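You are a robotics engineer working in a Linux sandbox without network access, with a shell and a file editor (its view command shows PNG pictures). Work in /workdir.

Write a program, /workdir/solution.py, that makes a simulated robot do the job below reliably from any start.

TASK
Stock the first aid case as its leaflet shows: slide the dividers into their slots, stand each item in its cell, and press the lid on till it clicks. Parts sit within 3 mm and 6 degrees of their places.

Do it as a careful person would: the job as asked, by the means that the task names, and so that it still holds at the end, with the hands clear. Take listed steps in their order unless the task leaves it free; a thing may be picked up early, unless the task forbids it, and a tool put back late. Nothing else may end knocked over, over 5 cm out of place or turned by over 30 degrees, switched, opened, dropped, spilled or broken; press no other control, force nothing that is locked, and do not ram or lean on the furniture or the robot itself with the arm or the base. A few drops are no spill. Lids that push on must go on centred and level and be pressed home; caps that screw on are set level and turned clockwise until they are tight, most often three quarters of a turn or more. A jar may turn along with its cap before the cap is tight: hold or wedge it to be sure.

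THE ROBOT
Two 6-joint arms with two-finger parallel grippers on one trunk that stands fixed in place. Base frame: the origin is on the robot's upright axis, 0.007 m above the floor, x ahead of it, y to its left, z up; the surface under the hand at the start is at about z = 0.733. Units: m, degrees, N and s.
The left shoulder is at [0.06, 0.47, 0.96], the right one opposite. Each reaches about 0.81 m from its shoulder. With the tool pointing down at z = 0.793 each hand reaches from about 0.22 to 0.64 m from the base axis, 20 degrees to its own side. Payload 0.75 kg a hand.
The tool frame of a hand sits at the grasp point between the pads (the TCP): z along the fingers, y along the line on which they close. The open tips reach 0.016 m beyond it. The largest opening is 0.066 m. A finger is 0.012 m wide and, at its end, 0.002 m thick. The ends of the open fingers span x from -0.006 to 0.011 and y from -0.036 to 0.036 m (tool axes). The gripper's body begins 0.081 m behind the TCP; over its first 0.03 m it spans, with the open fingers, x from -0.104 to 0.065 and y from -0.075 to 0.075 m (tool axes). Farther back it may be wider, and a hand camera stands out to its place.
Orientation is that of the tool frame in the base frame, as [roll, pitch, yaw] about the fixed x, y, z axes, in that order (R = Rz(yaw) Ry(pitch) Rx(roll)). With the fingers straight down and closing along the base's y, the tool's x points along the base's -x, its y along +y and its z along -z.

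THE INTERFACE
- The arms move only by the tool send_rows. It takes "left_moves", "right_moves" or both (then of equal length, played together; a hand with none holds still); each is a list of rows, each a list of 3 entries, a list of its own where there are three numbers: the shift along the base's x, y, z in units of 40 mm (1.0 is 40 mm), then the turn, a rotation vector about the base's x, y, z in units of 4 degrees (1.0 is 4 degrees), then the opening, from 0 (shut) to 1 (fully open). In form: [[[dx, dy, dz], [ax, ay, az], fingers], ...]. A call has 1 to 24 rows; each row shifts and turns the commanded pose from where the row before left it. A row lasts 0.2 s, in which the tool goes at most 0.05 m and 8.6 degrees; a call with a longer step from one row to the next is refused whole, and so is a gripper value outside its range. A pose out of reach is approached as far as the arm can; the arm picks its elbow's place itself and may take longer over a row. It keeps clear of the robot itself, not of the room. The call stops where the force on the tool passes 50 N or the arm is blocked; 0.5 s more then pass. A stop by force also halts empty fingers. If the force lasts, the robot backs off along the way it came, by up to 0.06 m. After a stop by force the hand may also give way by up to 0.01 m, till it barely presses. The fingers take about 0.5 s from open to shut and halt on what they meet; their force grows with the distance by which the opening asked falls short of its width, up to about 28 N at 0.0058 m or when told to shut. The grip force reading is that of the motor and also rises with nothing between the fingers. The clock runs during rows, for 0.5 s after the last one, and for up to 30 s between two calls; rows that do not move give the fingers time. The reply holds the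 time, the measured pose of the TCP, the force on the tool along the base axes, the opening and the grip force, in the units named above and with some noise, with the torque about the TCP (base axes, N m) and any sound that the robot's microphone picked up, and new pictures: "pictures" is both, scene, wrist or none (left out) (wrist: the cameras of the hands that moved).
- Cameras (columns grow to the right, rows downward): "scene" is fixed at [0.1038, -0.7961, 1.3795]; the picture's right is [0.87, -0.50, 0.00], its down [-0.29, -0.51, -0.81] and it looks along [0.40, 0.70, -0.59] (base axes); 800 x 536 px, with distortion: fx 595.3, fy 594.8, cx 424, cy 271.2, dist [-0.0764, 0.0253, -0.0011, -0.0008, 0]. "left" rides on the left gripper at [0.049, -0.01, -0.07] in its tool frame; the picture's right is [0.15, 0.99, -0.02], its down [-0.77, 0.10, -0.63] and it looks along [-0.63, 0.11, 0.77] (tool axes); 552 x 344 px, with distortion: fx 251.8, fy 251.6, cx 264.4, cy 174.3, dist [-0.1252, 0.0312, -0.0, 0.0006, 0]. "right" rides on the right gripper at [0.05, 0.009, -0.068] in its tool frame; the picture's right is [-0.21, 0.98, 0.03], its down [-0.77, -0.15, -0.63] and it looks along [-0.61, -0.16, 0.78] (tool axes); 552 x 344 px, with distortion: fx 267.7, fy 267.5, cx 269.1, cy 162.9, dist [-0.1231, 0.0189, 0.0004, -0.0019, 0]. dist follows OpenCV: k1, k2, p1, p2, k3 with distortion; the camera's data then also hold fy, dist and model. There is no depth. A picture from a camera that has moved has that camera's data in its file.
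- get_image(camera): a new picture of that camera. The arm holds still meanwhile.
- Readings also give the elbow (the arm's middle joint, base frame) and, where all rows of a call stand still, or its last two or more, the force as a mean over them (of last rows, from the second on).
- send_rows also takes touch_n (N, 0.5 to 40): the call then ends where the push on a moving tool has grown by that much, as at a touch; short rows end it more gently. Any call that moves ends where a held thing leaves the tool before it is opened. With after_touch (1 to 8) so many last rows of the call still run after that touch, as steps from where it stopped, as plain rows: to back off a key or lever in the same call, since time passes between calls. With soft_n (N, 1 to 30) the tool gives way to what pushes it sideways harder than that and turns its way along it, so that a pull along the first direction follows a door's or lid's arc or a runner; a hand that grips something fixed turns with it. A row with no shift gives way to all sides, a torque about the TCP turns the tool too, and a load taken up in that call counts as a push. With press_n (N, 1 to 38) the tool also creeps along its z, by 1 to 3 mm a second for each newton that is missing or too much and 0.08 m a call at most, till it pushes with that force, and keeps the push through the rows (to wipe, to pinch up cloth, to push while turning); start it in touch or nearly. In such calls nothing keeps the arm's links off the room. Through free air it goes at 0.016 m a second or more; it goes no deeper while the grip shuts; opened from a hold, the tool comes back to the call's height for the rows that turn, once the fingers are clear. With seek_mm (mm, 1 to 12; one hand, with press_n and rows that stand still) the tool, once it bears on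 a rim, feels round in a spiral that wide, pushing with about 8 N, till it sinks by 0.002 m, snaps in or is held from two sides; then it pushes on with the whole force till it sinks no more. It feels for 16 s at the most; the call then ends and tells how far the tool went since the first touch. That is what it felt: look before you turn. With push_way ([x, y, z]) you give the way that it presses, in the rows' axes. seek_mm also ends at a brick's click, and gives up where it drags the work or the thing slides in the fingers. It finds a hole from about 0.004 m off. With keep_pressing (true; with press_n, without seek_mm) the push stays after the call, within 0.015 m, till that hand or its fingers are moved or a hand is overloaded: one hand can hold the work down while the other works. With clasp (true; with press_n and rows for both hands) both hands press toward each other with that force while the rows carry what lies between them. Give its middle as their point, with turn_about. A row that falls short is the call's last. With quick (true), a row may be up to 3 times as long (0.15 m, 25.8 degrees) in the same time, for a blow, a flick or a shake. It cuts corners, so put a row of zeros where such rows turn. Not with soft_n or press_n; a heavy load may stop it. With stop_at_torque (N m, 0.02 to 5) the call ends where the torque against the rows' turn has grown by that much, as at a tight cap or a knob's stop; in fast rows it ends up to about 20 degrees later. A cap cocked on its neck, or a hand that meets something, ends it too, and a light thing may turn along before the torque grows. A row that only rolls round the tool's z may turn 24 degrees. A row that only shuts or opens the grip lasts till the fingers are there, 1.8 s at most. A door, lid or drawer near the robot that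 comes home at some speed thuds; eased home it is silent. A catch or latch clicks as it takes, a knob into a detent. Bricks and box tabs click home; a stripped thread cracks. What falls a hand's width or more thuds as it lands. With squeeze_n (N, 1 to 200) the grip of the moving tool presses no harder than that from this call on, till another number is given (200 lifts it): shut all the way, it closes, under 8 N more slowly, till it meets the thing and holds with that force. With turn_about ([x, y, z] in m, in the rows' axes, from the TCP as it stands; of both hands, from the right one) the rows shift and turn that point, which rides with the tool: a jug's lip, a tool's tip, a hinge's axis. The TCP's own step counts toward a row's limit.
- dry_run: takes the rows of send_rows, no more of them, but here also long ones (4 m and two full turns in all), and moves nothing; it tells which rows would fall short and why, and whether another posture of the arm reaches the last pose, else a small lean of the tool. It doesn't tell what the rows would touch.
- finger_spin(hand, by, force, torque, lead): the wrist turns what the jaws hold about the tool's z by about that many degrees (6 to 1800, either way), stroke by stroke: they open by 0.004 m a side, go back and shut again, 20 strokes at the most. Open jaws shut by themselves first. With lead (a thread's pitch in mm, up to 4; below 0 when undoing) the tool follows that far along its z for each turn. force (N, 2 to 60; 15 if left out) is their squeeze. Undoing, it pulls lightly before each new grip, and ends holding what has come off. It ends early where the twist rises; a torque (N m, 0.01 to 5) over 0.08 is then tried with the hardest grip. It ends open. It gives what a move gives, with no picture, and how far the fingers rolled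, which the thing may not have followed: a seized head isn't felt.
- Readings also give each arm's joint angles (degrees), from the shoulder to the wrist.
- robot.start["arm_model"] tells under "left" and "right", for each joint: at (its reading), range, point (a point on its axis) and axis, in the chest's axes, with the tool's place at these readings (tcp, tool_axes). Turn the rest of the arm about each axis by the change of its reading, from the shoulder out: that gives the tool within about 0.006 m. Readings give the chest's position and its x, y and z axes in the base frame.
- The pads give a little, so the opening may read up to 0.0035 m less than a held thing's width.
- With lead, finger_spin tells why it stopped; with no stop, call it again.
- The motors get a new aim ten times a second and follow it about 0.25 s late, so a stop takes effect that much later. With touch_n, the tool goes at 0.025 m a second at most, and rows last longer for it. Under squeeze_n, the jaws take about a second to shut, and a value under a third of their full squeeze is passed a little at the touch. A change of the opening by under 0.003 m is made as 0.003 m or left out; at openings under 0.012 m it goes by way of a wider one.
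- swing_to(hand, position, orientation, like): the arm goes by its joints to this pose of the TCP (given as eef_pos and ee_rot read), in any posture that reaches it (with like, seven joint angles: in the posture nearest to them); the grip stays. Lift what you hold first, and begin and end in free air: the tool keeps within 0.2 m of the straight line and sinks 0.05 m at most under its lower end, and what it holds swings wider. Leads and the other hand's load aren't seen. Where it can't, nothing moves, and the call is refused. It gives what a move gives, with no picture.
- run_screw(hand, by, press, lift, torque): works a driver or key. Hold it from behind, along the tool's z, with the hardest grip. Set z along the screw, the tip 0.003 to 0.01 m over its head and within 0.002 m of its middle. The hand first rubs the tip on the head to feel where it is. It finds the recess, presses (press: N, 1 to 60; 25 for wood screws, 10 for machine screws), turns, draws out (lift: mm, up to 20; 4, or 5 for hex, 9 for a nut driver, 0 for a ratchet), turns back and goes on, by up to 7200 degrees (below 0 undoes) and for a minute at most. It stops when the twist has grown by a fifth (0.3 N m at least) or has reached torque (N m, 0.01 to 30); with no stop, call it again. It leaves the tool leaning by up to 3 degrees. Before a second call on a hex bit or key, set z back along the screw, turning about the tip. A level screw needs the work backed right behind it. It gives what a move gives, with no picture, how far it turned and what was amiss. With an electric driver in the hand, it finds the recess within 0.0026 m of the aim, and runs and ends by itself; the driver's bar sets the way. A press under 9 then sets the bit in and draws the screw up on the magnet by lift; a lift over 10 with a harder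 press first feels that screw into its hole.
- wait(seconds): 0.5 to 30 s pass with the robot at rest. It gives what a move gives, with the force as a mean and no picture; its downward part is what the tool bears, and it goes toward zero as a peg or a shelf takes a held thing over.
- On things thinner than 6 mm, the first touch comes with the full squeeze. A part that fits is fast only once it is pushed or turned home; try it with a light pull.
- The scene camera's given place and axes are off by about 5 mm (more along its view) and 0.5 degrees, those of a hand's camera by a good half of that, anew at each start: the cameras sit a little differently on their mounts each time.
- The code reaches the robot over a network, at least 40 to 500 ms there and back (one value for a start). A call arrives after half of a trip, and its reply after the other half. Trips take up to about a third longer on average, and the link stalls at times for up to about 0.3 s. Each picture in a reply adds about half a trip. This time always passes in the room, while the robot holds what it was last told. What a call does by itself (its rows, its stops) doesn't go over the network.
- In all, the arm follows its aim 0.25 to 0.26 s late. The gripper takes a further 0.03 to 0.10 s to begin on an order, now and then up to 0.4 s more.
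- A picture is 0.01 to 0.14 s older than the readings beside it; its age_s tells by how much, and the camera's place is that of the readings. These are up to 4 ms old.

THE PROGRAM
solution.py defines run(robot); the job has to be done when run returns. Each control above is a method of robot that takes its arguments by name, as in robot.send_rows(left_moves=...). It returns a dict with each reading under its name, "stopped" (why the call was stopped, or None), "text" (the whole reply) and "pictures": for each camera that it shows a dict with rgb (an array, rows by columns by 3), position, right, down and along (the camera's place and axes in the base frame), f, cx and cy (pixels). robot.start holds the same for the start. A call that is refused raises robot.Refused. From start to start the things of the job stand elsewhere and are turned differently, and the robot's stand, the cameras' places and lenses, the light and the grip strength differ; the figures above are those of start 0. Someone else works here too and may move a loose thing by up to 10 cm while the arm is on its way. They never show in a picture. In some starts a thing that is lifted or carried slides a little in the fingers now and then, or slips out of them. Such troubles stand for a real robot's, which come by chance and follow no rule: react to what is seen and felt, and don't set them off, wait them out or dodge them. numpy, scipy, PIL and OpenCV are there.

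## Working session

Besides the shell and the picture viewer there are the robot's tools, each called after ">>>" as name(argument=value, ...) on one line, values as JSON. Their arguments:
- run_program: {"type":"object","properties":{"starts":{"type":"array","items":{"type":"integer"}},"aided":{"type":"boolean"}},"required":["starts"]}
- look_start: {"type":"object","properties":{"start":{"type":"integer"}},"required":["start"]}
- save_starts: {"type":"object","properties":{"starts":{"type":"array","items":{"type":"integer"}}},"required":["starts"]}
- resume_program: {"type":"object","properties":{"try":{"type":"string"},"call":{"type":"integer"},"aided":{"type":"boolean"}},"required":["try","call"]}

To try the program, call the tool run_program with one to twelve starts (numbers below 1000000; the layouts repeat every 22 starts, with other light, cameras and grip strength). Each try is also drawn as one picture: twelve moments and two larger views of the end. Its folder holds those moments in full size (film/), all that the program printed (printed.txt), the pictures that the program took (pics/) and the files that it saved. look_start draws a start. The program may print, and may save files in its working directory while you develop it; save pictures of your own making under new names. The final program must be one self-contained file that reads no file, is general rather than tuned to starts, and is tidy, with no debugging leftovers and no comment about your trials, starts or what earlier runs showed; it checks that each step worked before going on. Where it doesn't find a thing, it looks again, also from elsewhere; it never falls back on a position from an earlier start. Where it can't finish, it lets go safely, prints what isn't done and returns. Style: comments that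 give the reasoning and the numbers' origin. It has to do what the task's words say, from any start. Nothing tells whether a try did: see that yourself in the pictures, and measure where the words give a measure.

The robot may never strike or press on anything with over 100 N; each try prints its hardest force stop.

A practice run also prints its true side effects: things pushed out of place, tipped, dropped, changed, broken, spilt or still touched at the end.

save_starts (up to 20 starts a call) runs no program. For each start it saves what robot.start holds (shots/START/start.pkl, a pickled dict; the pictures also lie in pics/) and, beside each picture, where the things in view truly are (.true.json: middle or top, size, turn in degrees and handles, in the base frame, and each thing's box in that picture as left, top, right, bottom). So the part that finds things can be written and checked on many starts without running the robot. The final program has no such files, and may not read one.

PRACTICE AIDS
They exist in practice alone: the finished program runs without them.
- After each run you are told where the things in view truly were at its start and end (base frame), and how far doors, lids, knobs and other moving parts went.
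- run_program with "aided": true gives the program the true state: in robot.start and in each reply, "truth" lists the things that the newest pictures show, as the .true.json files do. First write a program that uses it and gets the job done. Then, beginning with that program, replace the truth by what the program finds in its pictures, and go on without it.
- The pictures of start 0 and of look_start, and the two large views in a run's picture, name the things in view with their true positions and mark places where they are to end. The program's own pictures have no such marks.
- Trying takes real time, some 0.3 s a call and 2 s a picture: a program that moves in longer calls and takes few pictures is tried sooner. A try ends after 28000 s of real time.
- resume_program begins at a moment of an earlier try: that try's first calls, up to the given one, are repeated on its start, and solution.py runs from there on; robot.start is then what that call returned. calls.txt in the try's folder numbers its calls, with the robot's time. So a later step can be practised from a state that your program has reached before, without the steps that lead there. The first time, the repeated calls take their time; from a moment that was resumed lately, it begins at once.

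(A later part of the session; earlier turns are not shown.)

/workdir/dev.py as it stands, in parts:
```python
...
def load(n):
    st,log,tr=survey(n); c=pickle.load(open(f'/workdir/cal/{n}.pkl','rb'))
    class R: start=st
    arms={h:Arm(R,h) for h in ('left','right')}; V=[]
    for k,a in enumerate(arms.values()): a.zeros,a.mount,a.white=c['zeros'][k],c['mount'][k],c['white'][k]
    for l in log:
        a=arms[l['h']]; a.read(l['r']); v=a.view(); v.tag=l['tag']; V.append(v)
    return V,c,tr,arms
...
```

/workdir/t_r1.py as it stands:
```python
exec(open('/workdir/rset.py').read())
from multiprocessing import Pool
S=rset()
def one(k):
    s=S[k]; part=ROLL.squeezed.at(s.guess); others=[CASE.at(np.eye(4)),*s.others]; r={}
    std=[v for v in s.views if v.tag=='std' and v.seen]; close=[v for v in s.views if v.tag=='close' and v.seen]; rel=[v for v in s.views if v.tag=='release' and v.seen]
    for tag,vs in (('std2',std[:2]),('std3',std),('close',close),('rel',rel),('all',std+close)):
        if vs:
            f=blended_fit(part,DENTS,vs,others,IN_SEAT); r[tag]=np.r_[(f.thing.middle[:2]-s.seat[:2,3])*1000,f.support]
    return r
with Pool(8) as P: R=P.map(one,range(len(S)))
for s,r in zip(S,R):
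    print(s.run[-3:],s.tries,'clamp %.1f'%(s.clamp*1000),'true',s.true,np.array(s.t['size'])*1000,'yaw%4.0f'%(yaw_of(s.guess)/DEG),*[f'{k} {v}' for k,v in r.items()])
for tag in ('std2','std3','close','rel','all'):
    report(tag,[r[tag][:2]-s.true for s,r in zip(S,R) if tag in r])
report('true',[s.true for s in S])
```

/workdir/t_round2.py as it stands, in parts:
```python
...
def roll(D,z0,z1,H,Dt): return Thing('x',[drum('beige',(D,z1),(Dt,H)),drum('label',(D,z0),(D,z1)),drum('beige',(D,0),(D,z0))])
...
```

```bash
cd /workdir && python3 - <<'EOF'
import pickle,glob
for d in sorted(glob.glob('/workdir/runs/081_*/roll.pkl'))[:3]:
    for f in pickle.load(open(d,'rb')):
        print([t for t in f['truth'] if t['name'][:3]=='ela'])
EOF
sed -i "s/,np.array(s.t\['size'\])\*1000//; s/Pool(8)/Pool(2)/; s/^for s,r in zip(S,R):$/pickle.dump(R,open('r1.pkl','wb'))\nfor s,r in zip(S,R):/" t_r1.py; time OMP_NUM_THREADS=1 python3 t_r1.py
```

```text
[{'name': 'elastic bandage', 'centre': [0.407, -0.028, 0.783], 'corners': [[0.396, -0.048, 0.756], [0.42, -0.045, 0.799], [0.418, -0.008, 0.756], [0.394, -0.012, 0.799]], 'top_z': 0.81}]
[{'name': 'elastic bandage', 'centre': [0.408, -0.027, 0.782], 'corners': [[0.386, -0.033, 0.756], [0.421, -0.044, 0.798], [0.43, -0.021, 0.756], [0.395, -0.011, 0.777]], 'top_z': 0.809}]
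[{'name': 'elastic bandage', 'centre': [0.41, -0.028, 0.781], 'corners': [[0.4, -0.049, 0.756], [0.424, -0.044, 0.766], [0.421, -0.008, 0.756], [0.396, -0.012, 0.796]], 'top_z': 0.808}]
[{'name': 'elastic bandage', 'centre': [0.514, -0.093, 0.78], 'corners': [[0.502, -0.073, 0.763], [0.507, -0.114, 0.753], [0.526, -0.111, 0.795], [0.519, -0.071, 0.753]], 'top_z': 0.807}]
[{'name': 'elastic bandage', 'centre': [0.515, -0.092, 0.779], 'corners': [[0.502, -0.074, 0.773], [0.509, -0.115, 0.753], [0.528, -0.111, 0.773], [0.52, -0.07, 0.753]], 'top_z': 0.806}]
[{'name': 'elastic bandage', 'centre': [0.513, -0.093, 0.779], 'corners': [[0.501, -0.074, 0.773], [0.507, -0.115, 0.753], [0.525, -0.112, 0.773], [0.519, -0.071, 0.753]], 'top_z': 0.806}]
[{'name': 'elastic bandage', 'centre': [0.459, -0.009, 0.767], 'corners': [[0.438, -0.002, 0.762], [0.439, -0.02, 0.741], [0.481, -0.017, 0.783], [0.479, 0.002, 0.741]], 'top_z': 0.795}]
[{'name': 'elastic bandage', 'centre': [0.461, -0.008, 0.767], 'corners': [[0.439, 0.0, 0.793], [0.442, -0.019, 0.751], [0.483, -0.015, 0.741], [0.482, 0.003, 0.741]], 'top_z': 0.795}]
[{'name': 'elastic bandage', 'centre': [0.462, -0.009, 0.767], 'corners': [[0.44, -0.001, 0.792], [0.443, -0.021, 0.751], [0.485, -0.016, 0.751], [0.483, 0.002, 0.741]], 'top_z': 0.795}]
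244 1 clamp 26.2 true [-0.88 -1.25] yaw  15 std2 [-0.8  -0.79  0.79] std3 [-0.47 -0.75  0.81] close [-0.49 -0.66  0.76] rel [-0.79 -0.86  0.81] all [-0.52 -0.72  0.79]
244 2 clamp 25.5 true [-1.55 -0.63] yaw-165 std2 [-0.81 -0.14  0.77] std3 [-1.14 -0.44  0.78] close [-1.05 -0.43  0.77] rel [-0.21  0.02  0.8 ] all [-1.08 -0.78  0.8 ]
244 3 clamp 24.8 true [0.06 0.92] yaw-165 std2 [ 0.1  -0.35  0.76] std3 [-0.08 -0.34  0.75] close [ 0.54 -0.62  0.72] rel [1.92 0.34 0.66] all [ 0.11 -0.64  0.74]
251 1 clamp 27.5 true [-1.45 -0.97] yaw 165 std2 [-1.66 -0.31  0.73] std3 [-1.21 -0.46  0.71] close [-1.1  -0.3   0.68] rel [-0.89 -0.02  0.72] all [-1.41 -0.65  0.7 ]
251 2 clamp 23.5 true [-0.97  0.35] yaw 165 std2 [0.37 0.41 0.7 ] std3 [0.23 0.3  0.69] close [0.1  0.16 0.72] rel [ 0.32 -0.18  0.77] all [-0.08  0.31  0.7 ]
251 3 clamp 22.2 true [-2.36 -1.39] yaw 165 std2 [-1.72 -1.17  0.65] std3 [-1.45 -0.94  0.75] close [-0.97  0.07  0.69] rel [-1.47 -0.88  0.76] all [-1.32 -0.18  0.68]
274 1 clamp 26.5 true [-1.26 -0.3 ] yaw -30 std2 [-1.    0.02  0.71] std3 [-1.06 -0.18  0.78] close [-1.99  0.79  0.72] rel [-1.67  0.07  0.72] all [-1.68  0.45  0.73]
274 2 clamp 23.6 true [0.7  0.78] yaw -30 std2 [-1.04  1.48  0.78] std3 [-0.95  1.52  0.75] close [-0.96  1.48  0.69] rel [-0.89  1.59  0.73] all [-1.02  1.74  0.74]
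274 3 clamp 22.5 true [ 1.74 -0.17] yaw -30 std2 [0.14 0.14 0.79] std3 [0.14 0.09 0.79] close [-0.21  0.99  0.67] rel [-0.32  0.62  0.71] all [0.06 0.5  0.71]
340 1 clamp 28.0 true [-1.   -0.46] yaw -30 std2 [-1.52 -1.13  0.8 ] std3 [-1.51 -1.25  0.81] close [-1.7  -0.75  0.76] rel [-1.09 -0.94  0.78] all [-1.62 -0.98  0.78]
340 2 clamp 22.7 true [-0.07  0.61] yaw -30 std2 [0.18 0.33 0.77] std3 [0.24 0.35 0.78] close [-0.07  0.43  0.75] rel [-0.79  0.82  0.8 ] all [0.11 0.26 0.77]
340 3 clamp 22.7 true [-0.19  0.26] yaw -30 std2 [-0.83 -0.13  0.76] std3 [-0.9  -0.11  0.81] close [-0.8   0.07  0.78] rel [-1.8   0.39  0.81] all [-0.9  -0.07  0.77]
341 1 clamp 26.8 true [0.88 1.08] yaw-150 std2 [0.17 1.26 0.74] std3 [0.22 1.39 0.71] close [-0.25  0.82  0.7 ] rel [-0.53  1.05  0.71] all [-0.5   0.92  0.68]
341 2 clamp 26.6 true [-0.1   0.88] yaw-165 std2 [-0.55  1.12  0.71] std3 [-0.63  1.13  0.7 ] close [-0.74  0.47  0.69] rel [0.15 0.91 0.69] all [-0.89  0.82  0.7 ]
341 3 clamp 26.4 true [ 0.09 -0.1 ] yaw-165 std2 [-0.35 -0.04  0.7 ] std3 [-0.15  0.25  0.7 ] close [-0.55 -0.72  0.69] rel [ 0.55 -0.09  0.68] all [-0.46 -0.31  0.65]
342 1 clamp 26.5 true [-1.01 -0.33] yaw -30 std2 [-0.37 -0.05  0.63] std3 [-0.23 -0.09  0.69] close [-0.57 -0.21  0.69] rel [-0.04 -0.19  0.61] all [-0.63 -0.2   0.68]
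342 4 clamp 25.4 true [-0.79  2.66] yaw 150 std2 [-0.18  3.47  0.73] std3 [-0.11  3.47  0.74] close [-0.65  2.81  0.69] rel [0.04 3.37 0.68] all [-1.05  3.16  0.69]
342 6 clamp 32.0 true [-3.66 -1.98] yaw 150 std2 [-2.45 -1.84  0.67] std3 [-2.68 -1.8   0.69] close [-3.34 -2.33  0.68] rel [-1.95 -1.79  0.66] all [-3.66 -2.27  0.67]
342 8 clamp 25.7 true [-3.78 -2.37] yaw 150 std2 [-2.69 -2.69  0.71] std3 [-3.16 -2.79  0.7 ] close [-3.4  -2.68  0.65] rel [-2.03 -2.2   0.68] all [-3.78 -2.83  0.69]
342 10 clamp 23.8 true [-3.56 -0.39] yaw 150 std2 [-3.12 -1.62  0.72] std3 [-3.04 -1.66  0.72] close [-3.27 -1.29  0.66] rel [-1.95 -0.68  0.7 ] all [-3.42 -1.72  0.69]
343 1 clamp 25.6 true [-1.29 -0.45] yaw -15 std2 [-0.84 -1.2   0.72] std3 [-0.91 -1.35  0.73] close [-1.06 -0.54  0.78] rel [-1.47 -0.07  0.79] all [-0.92 -0.83  0.75]
343 2 clamp 25.0 true [ 1.67 -0.95] yaw -15 std2 [ 0.88 -0.21  0.72] std3 [ 0.57 -0.14  0.78] close [0.55 0.24 0.78] rel [0.17 0.62 0.74] all [0.7  0.09 0.77]
343 3 clamp 25.2 true [ 1.67 -0.95] yaw -15 std2 [ 1.67 -0.94  0.75] std3 [ 1.87 -1.2   0.77] close [ 1.3  -0.54  0.77] rel [ 0.15 -0.29  0.79] all [ 1.75 -1.1   0.75]
344 1 clamp 27.6 true [-1.49  0.31] yaw -30 std2 [-2.49  0.19  0.74] std3 [-2.06  0.53  0.76] close [-1.71  0.2   0.67] rel [-0.31  0.16  0.6 ] all [-1.67  0.14  0.67]
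344 2 clamp 22.8 true [-0.06 -1.4 ] yaw -30 std2 [-0.55 -0.85  0.73] std3 [-0.29 -0.63  0.74] close [-0.33 -0.48  0.65] rel [-0.74 -0.78  0.76] all [-0.12 -1.12  0.63]
344 3 clamp 23.2 true [-0.29 -0.43] yaw -30 std2 [-1.21 -0.19  0.75] std3 [-1.22 -0.14  0.78] close [-0.73 -0.18  0.67] rel [-1.36 -0.44  0.73] all [-0.69 -0.56  0.7 ]
345 1 clamp 27.7 true [-1.25  1.1 ] yaw 165 std2 [-0.56  0.75  0.77] std3 [-0.75  0.57  0.82] close [-0.8   0.57  0.8 ] rel [-0.41  0.7   0.84] all [-0.79  0.48  0.82]
345 2 clamp 25.2 true [-0.77 -1.09] yaw -15 std2 [-0.56 -0.78  0.83] std3 [-0.47 -0.78  0.84] close [-0.23 -0.35  0.72] rel [-1.07 -0.31  0.77] all [-0.32 -0.53  0.79]
345 3 clamp 25.2 true [-1.74 -0.84] yaw -15 std2 [-1.3  -1.25  0.83] std3 [-1.09 -0.97  0.85] close [-1.2  -1.17  0.74] rel [-1.63 -0.88  0.75] all [-1.18 -1.1   0.8 ]
346 1 clamp 27.5 true [ 0.02 -1.09] yaw  15 std2 [-0.45 -0.41  0.76] std3 [-0.57 -0.45  0.78] close [-0.01 -0.21  0.73] rel [-0.2  -0.21  0.72] all [-0.14 -0.19  0.77]
346 2 clamp 22.4 true [-0.81 -0.47] yaw-165 std2 [-1.08  0.46  0.82] std3 [-1.31  0.19  0.82] close [-1.46 -0.07  0.7 ] rel [-1.28 -0.13  0.76] all [-1.54 -0.06  0.77]
346 3 clamp 23.1 true [ 0.02 -1.09] yaw-165 std2 [0.34 0.15 0.81] std3 [0.5  0.09 0.78] close [-0.33 -0.1   0.72] rel [ 0.17 -0.78  0.71] all [-0.05 -0.15  0.76]
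std2                   n32 mean [-0.03  0.12] sd [0.74 0.58] rms 0.95 top [1.87 1.63 1.33 1.31 1.28]
std3                   n32 mean [-0.01  0.11] sd [0.72 0.59] rms 0.94 top [1.81 1.62 1.38 1.36 1.28]
close                  n32 mean [-0.13  0.17] sd [0.73 0.68] rms 1.02 top [2.27 2.02 1.8  1.63 1.61]
rel                    n32 mean [0.06 0.28] sd [1.11 0.48] rms 1.24 top [2.21 2.16 1.95 1.79 1.76]
all                    n32 mean [-0.16  0.06] sd [0.66 0.64] rms 0.93 top [1.97 1.82 1.6  1.57 1.42]
true                   n32 mean [-0.73 -0.32] sd [1.36 1.01] rms 1.87 top [4.46 4.16 3.58 2.78 2.74]
real	2m58.296s
user	5m41.613s
sys	0m0.724s
```

```bash
cd /workdir && cat t_bias.py && python3 t_bias.py e059.txt e066.txt e068.txt e074.txt e080.txt; head -c 1500 e080.txt; cat endcheck.py
```

```text
import sys,numpy as np,glob,re
np.set_printoptions(precision=2,suppress=True,linewidth=200)
D=np.array([(x,35.1) for x in (-50,0,50,100)]+[(x,-35.1) for x in (-75,-25,0,75)])@[1,1j]
I=np.array([(-100,-35.1),(-50,-35.1),(-12.5,-35.1),(37.5,-35.1),(100,-35.1),(-87.5,35.1),(-25,35.1)])@[1,1j]; N='eye burn strip gauze band glove iod'.split()
E=[];ED=[]
for f in sys.argv[1:]:
  for l in open(f):
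    s,r=l.split(':'); c,d,i=[np.array(p.split(),float) for p in r.split(';')]
    d=d.reshape(-1,2)@[1,1j]; i=i.reshape(-1,3); o=c[0]+1j*c[1]; t=np.exp(1j*np.radians(c[3]))
    k=np.abs(((d-o)/t)[:,None]-D).argmin(1); P=np.r_[d,o,o,o]; Q=np.r_[D[k],0,0,0]
    t=((P-P.mean())*np.conj(Q-Q.mean())).sum(); t/=abs(t); o=P.mean()-t*Q.mean()
    E.append((i[:,:2]@[1,1j]-o)/t-I); ED+=list((d-o)/t-D[k])
E=np.array(E); print(len(E),'div sd',np.std(np.real(ED)),np.std(np.imag(ED)))
for j,n in enumerate(N): print('%6s mean (%.2f %.2f) sd (%.2f %.2f)'%(n,E[:,j].real.mean(),E[:,j].imag.mean(),E[:,j].real.std(),E[:,j].imag.std()))
print('corr x');print(np.corrcoef(E.real.T));print('corr y');print(np.corrcoef(E.imag.T))
A={}
for f in sorted(glob.glob('runs/0[56]*/log.txt')):
    L=open(f).read().split('\n'); k=[i for i,l in enumerate(L) if ' take lid' in l]
    if not k: continue
    T={}
    for l in L[max(0,k[0]-90):k[0]]:
        m=re.search(r'truth ([a-z ]+) \[([^\]]+)\].*mine \[([^\]]+)\]',l)
        if m and 'divider' not in m[1]: T[m[1]]=np.r_[np.array(m[2].split(),float)[:2],np.array(m[3].split(),float)[:2]]
    for n in T: A.setdefault(n,[]).append(T[n])
for n,a in A.items():
    a=np.array(a); a=a[np.abs(a-np.median(a,0)).max(1)<5]; print('%18s n%d before lid: true mean'%(n,len(a)),a[:,:2].mean(0),'sd',a[:,:2].std(0),'mine sd',a[:,2:].std(0),'mine-true',(a[:,2:]-a[:,:2]).mean(0),(a[:,2:]-a[:,:2]).std(0))
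54 div sd 0.35866377007005007 0.4120352233480934
   eye mean (-0.21 -0.27) sd (0.79 0.94)
  burn mean (0.33 -0.29) sd (0.70 0.71)
 strip mean (-0.34 -0.34) sd (0.86 0.59)
 gauze mean (-0.09 -0.28) sd (0.67 0.71)
  band mean (-0.20 0.03) sd (0.90 1.20)
 glove mean (-0.38 0.04) sd (0.69 0.78)
   iod mean (0.18 -0.10) sd (0.83 0.71)
corr x
[[ 1.    0.43 -0.03 -0.1   0.07 -0.06  0.16]
 [ 0.43  1.   -0.07 -0.02  0.17 -0.04  0.25]
 [-0.03 -0.07  1.    0.2   0.09  0.21 -0.27]
 [-0.1  -0.02  0.2   1.    0.23  0.08 -0.07]
 [ 0.07  0.17  0.09  0.23  1.   -0.01 -0.09]
 [-0.06 -0.04  0.21  0.08 -0.01  1.   -0.1 ]
 [ 0.16  0.25 -0.27 -0.07 -0.09 -0.1   1.  ]]
corr y
[[ 1.    0.26  0.41  0.   -0.13  0.28  0.33]
 [ 0.26  1.    0.23 -0.09 -0.14  0.2  -0.09]
 [ 0.41  0.23  1.   -0.14  0.01  0.25  0.26]
 [ 0.   -0.09 -0.14  1.    0.15 -0.02  0.13]
 [-0.13 -0.14  0.01  0.15  1.   -0.18 -0.07]
 [ 0.28  0.2   0.25 -0.02 -0.18  1.    0.2 ]
 [ 0.33 -0.09  0.26  0.13 -0.07  0.2   1.  ]]
     gauze pad box n43 before lid: true mean [ 37.82 -35.32] sd [0.61 0.72] mine sd [0.53 0.6 ] mine-true [-0.25  0.06] [0.42 0.65]
   elastic bandage n42 before lid: true mean [ 99.95 -35.02] sd [0.89 1.06] mine sd [0.72 0.8 ] mine-true [-0.28  0.05] [0.67 0.83]
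    exam glove box n43 before lid: true mean [-87.69  35.37] sd [0.82 0.72] mine sd [0.66 0.49] mine-true [ 0.21 -0.39] [0.43 0.69]
     iodine bottle n42 before lid: true mean [-24.76  35.11] sd [0.82 0.71] mine sd [0.61 0.63] mine-true [ 0.01 -0.1 ] [0.68 0.43]
   eye wash bottle n43 before lid: true mean [-99.9  -35.34] sd [0.62 0.77] mine sd [0.6  0.57] mine-true [0.3  0.08] [0.48 0.71]
      burn gel jar n43 before lid: true mean [-49.69 -35.15] sd [0.8  0.76] mine sd [0.67 0.57] mine-true [-0.09 -0.02] [0.41 0.57]
 bandage strip box n43 before lid: true mean [-12.6  -35.17] sd [0.95 0.62] mine sd [0.83 0.5 ] mine-true [-0.06  0.12] [0.42 0.6 ]
242: 415 7 751 -37; 396 65 477 6 455 -66 375 -5 437 35 517 -24 395 -21 335 24; 314 39 773 355 9 767 383 -13 772 424 -44 768 474 -81 766 365 88 770 415 50 774
243: 464 45 762 4; 467 10 541 16 412 76 442 8 462 81 562 89 392 4 512 85; 368 2 784 418 5 778 455 9 783 504 13 779 566 17 777 374 75 781 437 79 785
244: 461 47 768 11; 405 72 503 91 468 13 541 27 552 100 454 81 394 -2 442 8; 370 -7 790 419 4 784 455 9 789 504 19 785 566 33 783 367 65 787 430 77 791
245: 355 16 752 81; 321 22 377 -63 329 71 337 121 386 -14 390 10 402 84 312 -27; 372 -89 774 381 -40 768 387 -1 773 396 48 769 405 109 767 305 -64 771 316 -4 775
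246: 412 56 764 54; 354 37 485 95 441 35 426 15 385 77 414 117 444 158 396 -25; 382 -46 786 411 -5 780 434 26 785 463 65 781 500 116 779 331 6 783 369 57 787
247: 448 15 760 -17; 458 48 506 34 438 -19 510 -41 410 63 554 19 366 4 414 -12; 341 9 782 390 -4 776 425 -14 781 472 -30 777 532 -47 775 374 74 779 435 56 783
248: 360 47 760 -7; 314 88 355 12 463 70 414 77 331 16 430 4 364 82 281 22; 256 24 782 307 18 776 342 13 781 392 8 777 454 0 775 276 94 779 340 86 783
249: 369 30 757 4; 316 61 466 73 446 1 297 -11 366 65 416 69 372 -5 347 -7; 272 -12 779 322 -9 773 358 -6 778 409 -2 774 470 3 772 279 58 776 342 62 780
250: 405 44 760 54; 348 23 419 3 433 23 477 84 406 104 435 145 377 64 389 -37; 375 -58 781 404 -17 775 427 14 780 456 53 776 491 105 774 325 -7 778 362 43 782
251: 432 26 765 -9; 438 60 427 -9 402 -4 389 69 537 44 353 4 487 52; 327 9 787 377 -1 780 413 -7 785"""endcheck.py FILE: lines 'start: case x y z yaw; dividers x y ...; items x y z (eye, burn, strips, gauze, bandage, gloves, iodine)' in mm"""
import sys,numpy as np
D=np.array([(x,35.1) for x in (-50,0,50,100)]+[(x,-35.1) for x in (-75,-25,0,75)])@[1,1j]
I=np.array([(-100,-35.1),(-50,-35.1),(-12.5,-35.1),(37.5,-35.1),(100,-35.1),(-87.5,35.1),(-25,35.1)])@[1,1j]; Z=np.array([21.8,15.8,20.8,16.8,14.8,18.8,22.8]); N='eye burn strip gauze band glove iod'.split()
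for l in open(sys.argv[1]):
    s,r=l.split(':'); c,d,i=[np.array(p.split(),float) for p in r.split(';')]
    d=d.reshape(-1,2)@[1,1j]; i=i.reshape(-1,3); o=c[0]+1j*c[1]; t=np.exp(1j*np.radians(c[3]))
    k=np.abs(((d-o)/t)[:,None]-D).argmin(1); P=np.r_[d,o,o,o]; Q=np.r_[D[k],0,0,0]
    t=((P-P.mean())*np.conj(Q-Q.mean())).sum(); t/=abs(t); o=P.mean()-t*Q.mean()
    e=(i[:,:2]@[1,1j]-o)/t-I; z=i[:,2]-c[2]-Z; n=np.hypot(abs(e),z)
    print(s,'slots',len(set(k)),'div %.1f'%abs((d-o)/t-D[k]).max(),'worst %.1f'%n.max(),' '.join('%s(%.1f,%.1f,%.1f)'%(N[j],e[j].real,e[j].imag,z[j]) for j in range(7) if n[j]>1.6))
```

```bash
cd /workdir && cat src/30_arm.py
```

```text
# ----------------------------------------------------------------------------
# The arms
# ----------------------------------------------------------------------------

# The ranges in the robot's arm model, a little less for the lead against friction; neither the elbow
# nor the wrist gets straight. Plans keep a reserve for corrections; the elbow's is 15 mm of reach.
JOINT_LIMITS = np.array([[-122, 122], [-60, 80.5], [10, 165], [-154, 154], [7, 123], [-169, 169]]) * DEG
RESERVE = np.array([2, 2.5, 17, 4, 4, 5]) * DEG
SOFTNESS = np.array([0.15, 0.2, 0.17, 0.3, 0.3, 0]) * DEG     # by how much a joint gives at least for each N m
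EASY_LEVER = 0.51       # up to this the shoulder's motor bears the lid with ease


class Chain:
    """An arm's six joints, with all angles zero when it points straight up."""

    def __init__(self, start, side):
        model = start['arm_model'][side]
        shoulder, elbow, wrist = np.array(model['point'])[[1, 3, 5]]
        self.lengths = np.linalg.norm(np.diff([shoulder, elbow, wrist, model['tcp']], axis=0), axis=1)
        self.shoulder = shoulder + start['chest position']

    def forward(self, angles):
        """The tool's pose at these joint angles, and its Jacobian."""
        upper, fore, hand = self.lengths
        tool, points, axes = pose(self.shoulder), [], []
        for angle, axis, length in zip(angles, (2, 1, 1, 2, 1, 2), (0, upper, fore, 0, hand, 0)):
            points.append(tool[:3, 3])
            axes.append(tool[:3, axis])
            tool = tool @ pose(turn=np.eye(3)[axis] * angle) @ pose((0, 0, length))
        return tool, np.c_[np.cross(axes, tool[:3, 3] - points), axes].T

    def wrist(self, tools):
        """The wrist's centre, from the shoulder."""
        return tools[..., :3, 3] - self.lengths[2] * tools[..., :3, 2] - self.shoulder

    def lever(self, tools):
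        """How far out from the shoulder the hand's weight hangs."""
        return np.linalg.norm(tools[..., :2, :] @ [0, 0, -0.15, 1] - self.shoulder[:2], axis=-1)

    def angles(self, tools):
        """The joint angles, elbow up, for one pose of the tool or many."""
        upper, fore, _ = self.lengths
        x, y, z = np.moveaxis(self.wrist(tools), -1, 0)
        bend = np.arccos(np.clip((x * x + y * y + z * z - upper ** 2 - fore ** 2) / (2 * upper * fore), -1, 1))
        swing = np.arctan2(y, x)
        lift = np.arctan2(np.hypot(x, y), z) - np.arctan2(fore * np.sin(bend), upper + fore * np.cos(bend))
        forearm = Rotation.from_euler('ZY', np.stack([swing, lift + bend], -1).reshape(-1, 2))
        rest = forearm.inv().as_matrix().reshape(tools[..., :3, :3].shape) @ tools[..., :3, :3]
        return np.stack([swing, lift, bend, np.arctan2(rest[..., 1, 2], rest[..., 0, 2]),
                         np.arccos(np.clip(rest[..., 2, 2], -1, 1)),
                         np.arctan2(rest[..., 2, 1], -rest[..., 2, 0])], -1)

    def slack(self, tools):
        """The angle that the most strained joint has to spare beyond its reserve."""
        angles = self.angles(tools)
        return (np.minimum(angles - JOINT_LIMITS[:, 0], JOINT_LIMITS[:, 1] - angles) - RESERVE).min(-1)

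    def reaches(self, tool):
        angles = self.angles(tool)
        return np.all(angles == np.clip(angles, *JOINT_LIMITS.T))

    def within_reach(self, tool):
        """The pose drawn level toward the shoulder as far as the arm's length asks."""
        wrist = self.wrist(tool)
        reach = np.sqrt((self.lengths[:2].sum() * np.cos(JOINT_LIMITS[2, 0] / 2)) ** 2 - wrist[2] ** 2)
        return pose(wrist * [1, 1, 0] * min(0, reach / np.hypot(*wrist[:2]) - 1)) @ tool

    def line(self, origin, goal, pace):
        """Poses that take the tool along a straight line, eased at both ends.

        It turns as the joints would take it, so that none of them runs into its stop, and it never sinks fast.
        """
        first, last = self.angles(origin), self.angles(goal)
        way = goal[:3, 3] - origin[:3, 3]
        steps = int(np.ceil(max(1, np.linalg.norm(way) / pace, -way[2] / 0.016, np.abs(last - first).max() / (8 * DEG),
                                np.linalg.norm(step_to(origin, goal)[3:]) / (200 * DEG * pace))))
        return [self.within_reach(pose(origin[:3, 3] + share * way,
                                       self.forward(first + share * (last - first))[0][:3, :3]))
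                for share in np.cumsum([0.5] + [1] * (steps - 1) + [0.5]) / steps]


class Drive:
    """Sends an arm along poses, leading each joint by what friction and weight hold it back.

    That lag is learned from every free move, as the sum of: the offset between the robot's
    commanded pose and the one kept here (6), a dead band in each joint (6), a dead band that
    grows with the joint's load (6), a sag that does so (6), and what a held weight (1) adds to these.
    """

    def __init__(self, robot, side):
        self.robot, self.side, self.chain = robot, side, Chain(robot.start, side)
        self.heard = ''
        self.read(robot.start)
        self.command, self.opening, self.way = self.reading, OPEN, np.zeros(6)
        self.lag = Estimate(
            np.r_[0, 0, -4 * MM, DEG * np.array([0, .7, 0, .12, .35, .22, .12, .1, .15,
                                                 0, .6, .4, 0, 0, 0, 0, 1.8, 1.6, 0, 0, 0]), 0],
            np.r_[[3 * MM] * 3, DEG * np.repeat([.5, .08, .3, .4], [3, 6, 6, 6]), 0])

    def read(self, reply):
        turn = Rotation.from_euler('xyz', reply[f'{self.side}_ee_rot'], degrees=True)
        self.reply, self.gap = reply, reply[f'{self.side}_finger_gap']
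        self.reading = pose(reply[f'{self.side}_eef_pos'], turn.as_matrix())
        self.angles = self.chain.angles(self.reading)
        self.force = np.array(reply[f'{self.side}_force'])
        self.heard += str(reply.get('heard') or '')

    def lead(self, angles):
        """The command that brings the arm to these angles, and how it changes with the lag's numbers."""
        tool, jacobian = self.chain.forward(angles)
        lever = jacobian.T @ np.r_[UP, np.cross(-0.15 * tool[:3, 2], UP)]    # of the hand's weight
        laden = (lever + 0.27 * self.way * np.abs(lever)) * 0.45 * DEG       # for each newton
        joints = np.c_[np.diag(self.way), np.diag(self.way * np.abs(lever)), np.diag(lever), laden]
        shift, turn, lags = np.split(self.lag.mean, [3, 6])
        return (pose(shift) @ self.chain.forward(angles + joints @ lags)[0] @ pose(turn=turn),
                np.c_[linalg.block_diag(np.eye(3), tool[:3, :3]), jacobian @ joints])

    def play(self, path, free=True, stride=0.048, **options):
        """Runs through these joint angles, by `stride` a row at most. False if it doesn't get through.

        A move that isn't `free` may meet something, so nothing is learned from it.
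        """
        before = angles = self.angles
        steps = []
        for wanted in np.clip(np.reshape(path, (-1, 6)), *JOINT_LIMITS.T):
            self.way = np.clip(self.way + (wanted - angles) / (0.03 * DEG), -1, 1)
            angles = wanted
            command = self.lead(wanted)[0]
            step, self.command = step_to(self.command, command), command
            parts = 1 + int(max(np.linalg.norm(step[:3]) / stride, np.linalg.norm(step[3:]) / (8.3 * DEG)))
            steps += [step / parts] * parts
        # A last row at rest lets the arm arrive before the picture is taken.
        rows = [[(step[:3] / 0.04).tolist(), (step[3:] / (4 * DEG)).tolist(), self.opening / OPEN]
                for step in steps + [np.zeros(6)]]
        pictures = options.pop('pictures', 'none')
        while rows:
            batch, rows = rows[:24], rows[24:]
            try:
                self.read(self.robot.send_rows(**{f'{self.side}_moves': batch}, **options,
                                               pictures='none' if rows else pictures))
            except self.robot.Refused as refusal:
                raise Stuck(f'the robot refused a move ({refusal})') from None
            if self.reply['stopped'] or 'out of reach' in self.reply['text']:
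                note('SHORT', self.angles / DEG, self.reply['text'].partition('out of reach')[2][35:110])  #DEV
                self.rebase()
                return False
        if free:
            self.learn(moved=((self.angles - before) * self.way > 0.06 * DEG)
                       | (np.abs(self.angles - before) > 3 * DEG))
        return True

    def learn(self, moved):
        """Each call ends some 0.6 mm and 0.2 degrees off; a joint that stuck tells little."""
        command, terms = self.lead(self.angles)
        sticking = self.chain.forward(self.angles)[1] * np.where(moved, 0.1, [.15, .8, .4, .2, .2, .2]) * DEG
        noise = np.diag(spread(0.6 * MM, 0.2 * DEG) ** 2) + sticking @ sticking.T
        miss = step_to(command, self.command)
        self.lag.loosen(slice(0, 6), spread(0.1 * MM, 0.02 * DEG))
        if self.lag.surprise(terms, miss, noise) > 9: note('LAG %.0f' % self.lag.surprise(terms, miss, noise), mmdeg(miss), self.angles / DEG)  #DEV
        if self.lag.surprise(terms, miss, noise) > 12:      # not friction: the commanded pose has jumped
            self.lag.loosen(slice(0, 6), spread(3 * MM, 0.7 * DEG))
        else:
            self.lag.update(terms, miss, noise)

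    def bear(self, weight):
        """Expects a load of very roughly so many newtons from now on."""
        self.lag.covariance[-1] = self.lag.covariance[:, -1] = 0
        self.lag.mean[-1], self.lag.covariance[-1, -1] = weight, weight ** 2

    def rebase(self):
        """After a stop the robot's commanded pose is the measured one."""
        self.command = self.reading
        self.lag.loosen(slice(0, 6), spread(5 * MM, 1 * DEG))


class Arm(Drive):
    """An arm in true poses: its joints' zeros and its camera's mount are found from the pictures."""

    def __init__(self, robot, side):
        super().__init__(robot, side)
        self.sign = 1 if side == 'left' else -1
        self.zeros, self.white, self.mount = np.zeros(6), np.ones(3), None
        self.held = None                        # the part in the fingers, in the tool's frame
        self.tried = []                         # poses in which it has tried to hold the present part
        self.ajar, self.clamp = OPEN, 0.0       # the fingers' gap before the last grip, and after it
        if robot.start['t'] > .5: return  #DEV
        self.view()

    def true_pose(self, angles):
        return self.chain.forward(angles + self.zeros)[0]

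    @property
    def tool(self):
        return self.true_pose(self.angles)

    @property
    def home(self):
        """High and aside; what the hand holds stays upright."""
        return hand_pose((0.30, self.sign * 0.48, 1.05), 0, lean_of(self.tool) if self.held else -22 * DEG)

    def move(self, *goals, pace=0.035, **options):
        """Goes through the poses in straight lines, by `pace` a row. False if the robot stopped it."""
        legs = [self.chain.line(*ends, pace) for ends in zip((self.tool, *goals), goals)]
        moved = self.play(self.chain.angles(np.concatenate(legs)) - self.zeros, **options)
        if self.held and not moved:
            self.grip(self.held.squeeze)
        if self.held and self.gap < 0.5 * self.clamp:
            name, self.held = self.held.name, None
            self.bear(0)
            raise Mishap(f'the {name} has slipped from the fingers')
        return moved

    def cross(self, *goals, **options):
        """A move through free air, where only a stalled shoulder should stop the arm."""
        if not self.move(*goals, **options):
            self.draw_in()
            raise Mishap(f'the {self.side} arm was stopped on its way')

    def miss(self, goal):
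        """How far the fingers' ends are from where the pose has them: across, and upward."""
        x, y, z = carry(self.tool, TIP) - carry(goal, TIP)
        return np.array([np.hypot(x, y), z])

    def feel(self, goal, pace=0.008, **options):
        """A move that may meet something; the soft arm then stays behind, and the answer is False."""
        moved = self.move(goal, pace=pace, free=False, **options)
        note('      feel', mmdeg(step_to(goal, self.tool)))  #DEV
        return moved and np.all(self.miss(goal) < 6 * MM)

    def settle(self, goal, across, upward=3 * MM, free=True):
        """Where the arm has stopped too far off it takes new run-ups, since friction holds the joints."""
        for _ in range(4):
            if np.all(np.abs(self.miss(goal)) < (across, upward)) or not self.chain.reaches(goal):
                break
            self.move(raised(goal, 8 * MM), goal, pace=0.008, free=free)
            note('      settle', mmdeg(step_to(goal, self.tool)))  #DEV

    def centre(self, goal, within):
        """Brings the fingers to rest on both sides of the pose, so that they won't push what they close on.

        The command jitters by half a mm from call to call, but friction holds a relaxed arm still.
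        """
        for leeway in np.linspace(1, 2, 7):
            self.relax()
            note('      centre', mmdeg(step_to(goal, self.tool)), '%.1f' % (carry(inverse(goal) @ self.tool, TIP)[1] / MM))  #DEV
            if abs(carry(inverse(goal) @ self.tool, TIP)[1]) < leeway * within:
                break
            self.move(raised(goal, 8 * MM), goal, pace=0.008)

    def draw_in(self):
        """Far out, a heavy load can stall the shoulder. So the arm folds slowly, if need be wrist first."""
        for _ in range(5):
            before = self.angles
            if self.chain.lever(self.tool) < EASY_LEVER:
                return
            self.play(before + np.array([0, -7, 7, 0, 0, 0]) * DEG, free=False, stride=5 * MM)
            note('   draw in', self.angles / DEG, self.force, '%.3f' % self.chain.lever(self.tool))  #DEV
            if self.angles[1] > before[1] - 3 * DEG:
                self.play(self.angles + np.array([0, 0, -4, 0, 12, 0]) * DEG, free=False, stride=5 * MM)

    def press(self, forces, until):
        """Pushes straight down with each of these forces in turn, till the condition holds."""
        angles, borne = self.angles.copy(), np.zeros(3)
        for force in forces:
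            angles += SOFTNESS * (self.chain.forward(self.angles)[1][:3].T @ (borne - force * UP))
            if until() or not self.play(angles, free=False, stride=4 * MM):
                break
            borne = self.force * [0.6, 0.6, 1]      # sideways, much of the reading is friction
            note('   press', force, self.force, self.tool[:3, 3] / MM)  #DEV
        self.relax()

    def relax(self):
        """Takes off the push, so that the arm doesn't spring on when it lets go."""
        self.way = np.zeros(6)
        self.play(self.angles, free=False, stride=0.01)

    def grip(self, squeeze):
        """Under a light squeeze the fingers creep, so this waits till they stand."""
        self.ajar, self.opening, before = self.opening or self.ajar, 0.0, np.inf
        while before - self.gap > 1.5 * MM:
            before = self.gap
            self.play([], free=False, squeeze_n=squeeze)

    def release(self):
        """Opens as far as before the grip."""
        if self.held: note('   weight %.2f' % self.lag.mean[-1])  #DEV
        self.held, self.opening = None, self.opening or self.ajar
        self.bear(0)
        self.play([], free=False)

    @property
    def clicked(self):
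        return 'snap' in self.heard or 'click' in self.heard

    def skin(self, *gaps, load=True):
        """Points on the hand, on its fingers at each of these gaps, and on its load."""
        wedge, root = make_fingers(0).solids[2:]
        finger = np.r_[skin_of((wedge,), 3 * MM), skin_of((root,), 7 * MM)]
        points = [(finger + [0, gap / 2, 0]) * [1, side, 1] for gap in gaps for side in (-1, 1)]
        points += [skin_of(HAND, 12 * MM), carry(self.mount, skin_of(CAMERA, 6 * MM))]
        if self.held and load:
            points.append(carry(self.held.frame, skin_of(self.held.solids, 10 * MM)))
        return np.concatenate(points)

    def view(self):
        """The picture that came with the last reply."""
        picture = self.reply['pictures'][self.side]
        if self.mount is None:
            axes = Rotation.from_matrix(np.transpose([picture[axis] for axis in ('right', 'down', 'along')]))
            self.mount = inverse(self.reading) @ pose(picture['position'], axes.as_matrix())
        self.last_view = View(self, picture)
        return self.last_view

    def find_mount(self, views):
        """Corrects the camera's given place, some mm off, by where it sees the open fingers."""
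        for view in views:
            view.refresh(tool=np.eye(4))
        guesses = [views[0].fingers.at(pose((x * MM, 0, z * MM))) for x in (-2, 2) for z in (-3, 3)]
        freedom = np.diag(spread(5 * MM, 0.2 * DEG))
        fit = max((Fit(guess, views, (), freedom, (24, 24, 12, 6, 3, 2)) for guess in guesses),
                  key=lambda fit: fit.support)
        if fit.support > 0.7:
            self.mount = inverse(fit.thing.frame) @ self.mount
        for view in views:
            view.refresh()
        return fit.support > 0.7
```

```bash
cd /workdir && cat src/50_bench.py
```

```text
# ----------------------------------------------------------------------------
# What is known of the table, and the looking that it takes
# ----------------------------------------------------------------------------

# Ways to look at a place: slant from the vertical, bearing from the shoulder's, and roll (degrees).
SIGHTS = np.array(list(itertools.product(range(5, 66, 10), range(-75, 76, 15), range(-60, 61, 15))))
ALL_ROUND = [(20, 0, 0), (45, -40, 40), (30, -30, -50), (45, 40, -40), (30, 30, 50)]
FROM_ABOVE = [(5, 0, 0), (25, -45, 15), (25, 45, -15)]
NUDGED = np.diag([4 * MM, 4 * MM, 2 * MM, 0.5 * DEG, 0.5 * DEG, 3 * DEG])
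SHIFTED = np.diag([4 * MM, 4 * MM, 3 * MM, 0, 0, 5 * DEG])
TUMBLED = np.diag([5 * MM, 5 * MM, 6 * MM, 10 * DEG, 10 * DEG, 6 * DEG])


class Bench:
    def __init__(self, robot):
        self.left, self.right = self.arms = [Arm(robot, side) for side in ('left', 'right')]
        self.tracker = CaseTracker(self.arms)
        self.unseen = [UNSEEN.at(self.case.frame)]
        self.trays, self.leaflet = [], []
        self.seats = []         # all parts as they are to sit in the case, in the order of the work
        self.seated = self.tracker.seated
        self.loose = []         # parts that have been found and aren't in their seats
        self.gripped = set()    # the kinds of part that the fingers have closed on
        self.borders = None     # of the part of the table that is known to be there
        self.at_work = list(self.arms)

    @property
    def case(self):
        return self.tracker.case

    @property
    def empty_seats(self):
        return [seat for seat in self.seats if seat not in self.seated]

    @property
    def missing(self):
        return (collections.Counter(seat.kind for seat in self.empty_seats)
                - collections.Counter(thing.kind for thing in self.loose))

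    @property
    def free_arms(self):
        return [arm for arm in self.arms if not arm.held]

    def is_outside(self, thing):
        return self.case.distance([thing.place])[0] > 0.01

    def hiders(self, without=None):
        things = self.case, *self.tracker.contents(self.case.frame), *self.loose, *self.leaflet
        return [thing for thing in things if thing is not without]

    def terrain(self, without=None):
        return Terrain(self.tracker.table, [DECK, *self.hiders(without), *self.trays, *self.unseen])

    def park(self, arm):
        up = arm.chain.within_reach(raised(arm.tool, max(0, self.tracker.table + 0.2 - arm.tool[2, 3])))
        arm.cross(up, arm.home)
        self.at_work.remove(arm)

    def withdraw(self):
        for arm in list(self.at_work):
            self.park(arm)

    def has_room(self, arm, tool):
        return arm.chain.reaches(tool) and self.terrain().clearance(tool, arm.skin(arm.gap, load=False))[0] > 0

    def travel(self, arm, goal, **options):
        """Goes up, across at the least height that clears everything, and down. One arm works at a time."""
        for other in set(self.at_work) - {arm}:
            self.park(other)
        self.at_work = [arm]
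        terrain, skin = self.terrain(), arm.skin(max(arm.gap, arm.opening))
        slip = 0.015 if arm.held else 0         # with the margin, as far as a load can slide down in the fingers
        for height in max(arm.tool[2, 3], goal[2, 3]) + np.arange(0, 0.2, 0.015):
            ends = [arm.chain.within_reach(raised(end, height - end[2, 3])) for end in (arm.tool, goal)]
            if terrain.clearance(raised(arm.chain.line(*ends, 0.012), -slip), skin).min() > 0.02:
                break
        corners = [corner for corner, end in zip(ends, (arm.tool, goal)) if corner[2, 3] > end[2, 3] + MM]
        arm.cross(*corners, goal, **options)

    def look(self, arm, place, distance, sight):
        """A view of the place, taken as nearly in the given way as the arm can."""
        axis = unit(TIP / 2 - arm.mount[:3, 3])         # the line of sight between the fingers
        plumb = pose(turn=unit(np.cross(UP, DOWN @ axis)) * np.arccos(axis[2]))[:3, :3] @ DOWN
        bearing = np.arctan2(*(place - arm.chain.shoulder)[1::-1])
        slant, turn, roll = SIGHTS.T * DEG
        tools = np.tile(np.eye(4), (5, len(SIGHTS), 1, 1))
        tools[..., :3, :3] = Rotation.from_euler('ZYZ', np.c_[bearing + turn, -slant, roll]).as_matrix() @ plumb
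        stretches = np.array([[1], [1.15], [1.3], [1.55], [1.9]])
        aims = arm.mount[:3, 3] + axis * stretches * distance
        tools[..., :3, 3] = place - np.einsum('knij,kj->kni', tools[..., :3, :3], aims)
        costs = np.sum(((SIGHTS - sight) / [20, 45, 45]) ** 2, 1) + ((stretches - 1) / 0.3) ** 2
        fair = arm.chain.slack(tools) > 2 * DEG
        tools = tools[fair][np.argsort(costs[fair])]
        terrain, skin = self.terrain(), arm.skin(OPEN)
        for tool in tools:
            if terrain.clearance(tool, skin)[0] > 0.02:
                arm.opening = OPEN
                self.travel(arm, tool, pictures='wrist')
                return arm.view()
        return None

    def looks(self, arm, place, distance, sights):
        return (view for sight in sights if (view := self.look(arm, place, distance, sight)))

    def sight_case(self, view, wide=False):
        """The case's pose as this view has it, or None. A `wide` search needs all of it in view."""
        held = view.arm.held
        others = self.loose + ([held.sign.at(view.tool @ held.frame)] if held else [])
        fit = self.tracker.match(view, self.case.frame, others, 0.005 if wide else 0.06)
        if wide:
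            if fit.support < 0.66:
                fit = max([fit, *self.tracker.search(view, 0.33, others)], key=lambda fit: fit.quality)
            found = fit.support > 0.58 and fit.count > 100
        else:
            self.tracker.doubt(2 * MM, 1 * DEG)
            found = fit.support > 0.5 and np.linalg.norm(fit.thing.place - self.case.place) < 16 * MM
        show('case', fit)  #DEV
        if found and fit.count > 50 and self.tracker.absorb(view, fit):
            return Fit(self.case, [view], fit.others, NUDGED, (4, 3, 2)).thing.frame
        note('CASE NOT SEEN')  #DEV
        return None

    def find_case(self):
        for arm in sorted(self.free_arms, key=lambda arm: arm not in self.at_work):
            for view in self.looks(arm, self.case.middle, 0.3, FROM_ABOVE):
                before = self.case.place
                if self.sight_case(view, wide=True) is not None and np.linalg.norm(self.case.place - before) < 0.015:
                    return
        raise Mishap('the case is not to be seen')

    def calibrate(self, arm):
        """Finds the camera's mount and white, and the joints' zeros, in views of the case all round."""
        views, whites = [], []
        mounted = False
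        for sight in ALL_ROUND[:1] + ALL_ROUND * 2:
            view = self.look(arm, self.case.middle, 0.26 if views else 0.36, sight)
            mounted = mounted or view and arm.find_mount([view])
            if view and mounted and self.sight_case(view, wide=True) is not None:
                views.append(view)
                rgb = covered(view, self.case)['white'] * arm.white
                rgb = rgb[rgb.max(1) < 248]
                rgb = rgb[rgb.sum(1) >= np.median(rgb.sum(1))]
                whites.append(np.median(rgb / rgb.mean(1, keepdims=True), 0))
                arm.white = np.median(whites, 0)
                self.unseen = [UNSEEN.at(self.case.frame)]
                if len(views) > len(ALL_ROUND):
                    for view in views:
                        view.refresh()
                    return views
        raise Mishap(f'the case is not to be seen from the {arm.side} hand')

    def spot(self, thing, views):
        """The best fit of a big thing that stands on the table, within 20 cm and 40 degrees of its pose."""
        yaws = yaw_of(thing.frame) + np.arange(-40, 41, 2) * DEG
        guesses = Scan(views, thing.place, 0.33).candidates(thing.at(pose(self.tracker.table * UP)), yaws, 24)
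        return max((Fit(guess, views, self.hiders(), ON_TABLE, (12, 8, 4, 3)) for guess in (thing, *guesses)
                    if np.linalg.norm(guess.place - thing.place) < 0.2), key=lambda fit: fit.evidence)

    def measure_tray(self, tray, views):
        """The trays come in various sizes, so each side is shifted to where the views confirm it best."""
        frame = raised(tray.frame, self.tracker.table - tray.place[2])
        sides = np.transpose(span(tray.size[:2] / MM))
        for side in np.eye(4).reshape(4, 2, 2):
            sides = max((sides + by * side for by in range(-24, 25, 3)), key=lambda sides: Fit(
                make_tray(*sides).at(frame), views, self.loose, 0.02 * ON_TABLE, (3,)).support)
        return make_tray(*sides).at(frame)

    def read_leaflet(self, views):
        """The parts at their seats, once two views of the drawing agree on them."""
        guess, readings = LEAFLET.at(self.case.frame @ pose((0, 0.2, 0))), []
        for sight in ((55, 0, 0), (55, -30, 0), (45, 30, 0)):
            views += self.looks(self.right, guess.place + 0.05 * UP, 0.3, [sight])
            fit = self.spot(guess, views)
            if fit.support > 0.7:
                break
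        self.leaflet = [fit.thing]
        for arm in self.right, self.left:
            sights = (55, 0, 0), (45, arm.sign * 30, 0), (35, 0, 15), (55, -arm.sign * 30, 0)
            for view in self.looks(arm, (fit.thing.frame @ PANEL)[:3, 3], 0.2, sights):
                close = Fit(fit.thing, [view], (), np.diag(spread(3 * MM, 0.5 * DEG)), (6, 3, 2))
                show('panel', close)  #DEV
                if close.support > 0.6 and (seats := read_drawing(view, close.thing)):
                    readings.append([seat.name for seat in seats])
                    if readings[-1] in readings[:-1]:
                        return seats
        raise Mishap('the leaflet cannot be read')

    def recognise(self, parts, views, place, fallen=False, least=0.0):
        """Adds such missing parts as the views show round the place, in this quality, to the loose ones."""
        scan, fits, parts = Scan(views, place, 0.26), [], list(filter(self.missing.get, parts))
        for part in dict.fromkeys(parts + [part.squeezed for part in parts if part in self.gripped]):
            # What has fallen may lie on any face, also in the case or on top of it.
            rests = [raised(rest, height * MM) for rest in part.rests for height in (0, 18, RIM)]
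            for rest in rests if fallen else rests[:1]:
                yaws = np.arange(0, 360 if tilt_of(rest) else 180 if len(part.turns) == 2 else 1, 5) * DEG
                resting = part.at(raised(rest, self.tracker.table + TRAY_FLOOR))
                for guess in scan.candidates(resting, yaws, 4 + sum(seat.kind is part.kind for seat in self.seats)):
                    fits.append(best_fit(guess, views, self.hiders(), TUMBLED if fallen else SHIFTED))
        for fit in sorted(fits, key=lambda fit: -fit.quality):
            thing, inner, others = fit.thing, fit.thing.inner_points, self.hiders()
            # No two things are in one place, and a thin divider mustn't be found again just beside itself.
            overlaps = (other.distance(inner) < (5 if other.name == thing.name else 1) * MM for other in others)
            if self.missing[thing.kind] and all(overlap.mean() < 0.2 for overlap in overlaps):
                if fallen and self.is_outside(thing) and tilt_of(thing.frame) < 7 * DEG:        # it can't float
                    standing = upright(*thing.place[:2], self.tracker.table + TRAY_FLOOR, yaw_of(thing.frame))
                    thing = best_fit(thing.at(standing), views, others, SHIFTED).thing
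                fit = Fit(thing, views, others, SHIFTED, (3, 2))
                sign = Fit(thing.sign.at(fit.thing.frame), views, others, SHIFTED, (2,))    # the lid's body is faint
                show(fit.thing.name, fit, save=False)  #DEV
                if sign.confirmed and sign.count > 40 and fit.support + sign.support > 1 and sign.quality > least:
                    self.loose.append(fit.thing)
        show_all(views, self.loose)  #DEV

    def survey(self):
        """Finds the case, the leaflet behind it, and the trays with the parts to its right and left."""
        self.trays, self.leaflet, self.loose = [], [], []
        self.withdraw()
        self.calibrate(self.left)
        self.seats = self.read_leaflet(self.calibrate(self.right)) + [LID.at(LID_SEAT)]
        for arm, parts in ((self.right, [DIVIDER, LID]), (self.left, ITEMS)):
            tray = TRAYS[arm.side].at(self.case.frame @ pose((-arm.sign * 0.31, -0.05, 0)))
            views = list(self.looks(arm, tray.place, 0.38, FROM_ABOVE[:1]))
            tray = self.spot(tray, views).thing
            views += self.looks(arm, carry(tray.frame, [0, -tray.size[1] / 5, 0]), 0.3, FROM_ABOVE)
            self.recognise(parts, views, tray.place)
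            middle = np.mean([thing.place for thing in self.loose if thing.kind in parts] or [tray.place], 0)
            tray = self.spot(tray.at(pose(middle - tray.place) @ tray.frame), views).thing
            if np.linalg.norm(tray.place - middle) > 0.12:
                raise Mishap(f'no tray shows under the parts on the {arm.side}')
            self.trays.append(self.measure_tray(tray, views))
        note('missing', [part.name for part in self.missing.elements()])  #DEV
        # The trays stand on the table, so all that lies between them is table too.
        corners = np.concatenate([carry(thing.frame, thing.corners) for thing in (*self.trays, self.case)])
        self.borders = ConvexHull(corners[:, :2]).equations

    def search(self, near):
        """Looks for the missing parts: first near the place, then on the trays, then farther out."""
        places = [near, *(tray.place for tray in self.trays), self.case.place]
        places += [place + (x, y, 0) for place in places[:3] for x, y in ((0, 0.15), (0, -0.15))]
        for place in places:
            if not self.missing:
                return
            note('SEARCH', [part.name for part in self.missing.elements()], place / MM)  #DEV
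            place = np.r_[place[:2], self.tracker.table]
            arm = min(self.free_arms, key=lambda arm: np.linalg.norm(place - arm.chain.shoulder))
            if not (views := list(self.looks(arm, place, 0.3, FROM_ABOVE))):
                continue
            # Whatever moved one part may have moved its neighbours and their tray.
            for thing in [thing for thing in self.loose if np.linalg.norm(thing.place - place) < 0.2]:
                fit = best_fit(thing, views, self.hiders(thing), NUDGED)
                if fit.count > 40:
                    self.loose.remove(thing)
                    self.loose += [fit.thing] * bool(fit.confirmed)
            for k, tray in enumerate(self.trays):
                if np.linalg.norm(tray.place - place) < 0.2 and (fit := self.spot(tray, views)).support > 0.55:
                    self.trays[k] = fit.thing
            # A box on its side fits fairly as one that stands; but among many poses some fit fairly by chance.
            for fallen, least in (False, 0.62), (True, 0.42), (False, 0):
                self.recognise(self.missing, views, place, fallen, least)
```

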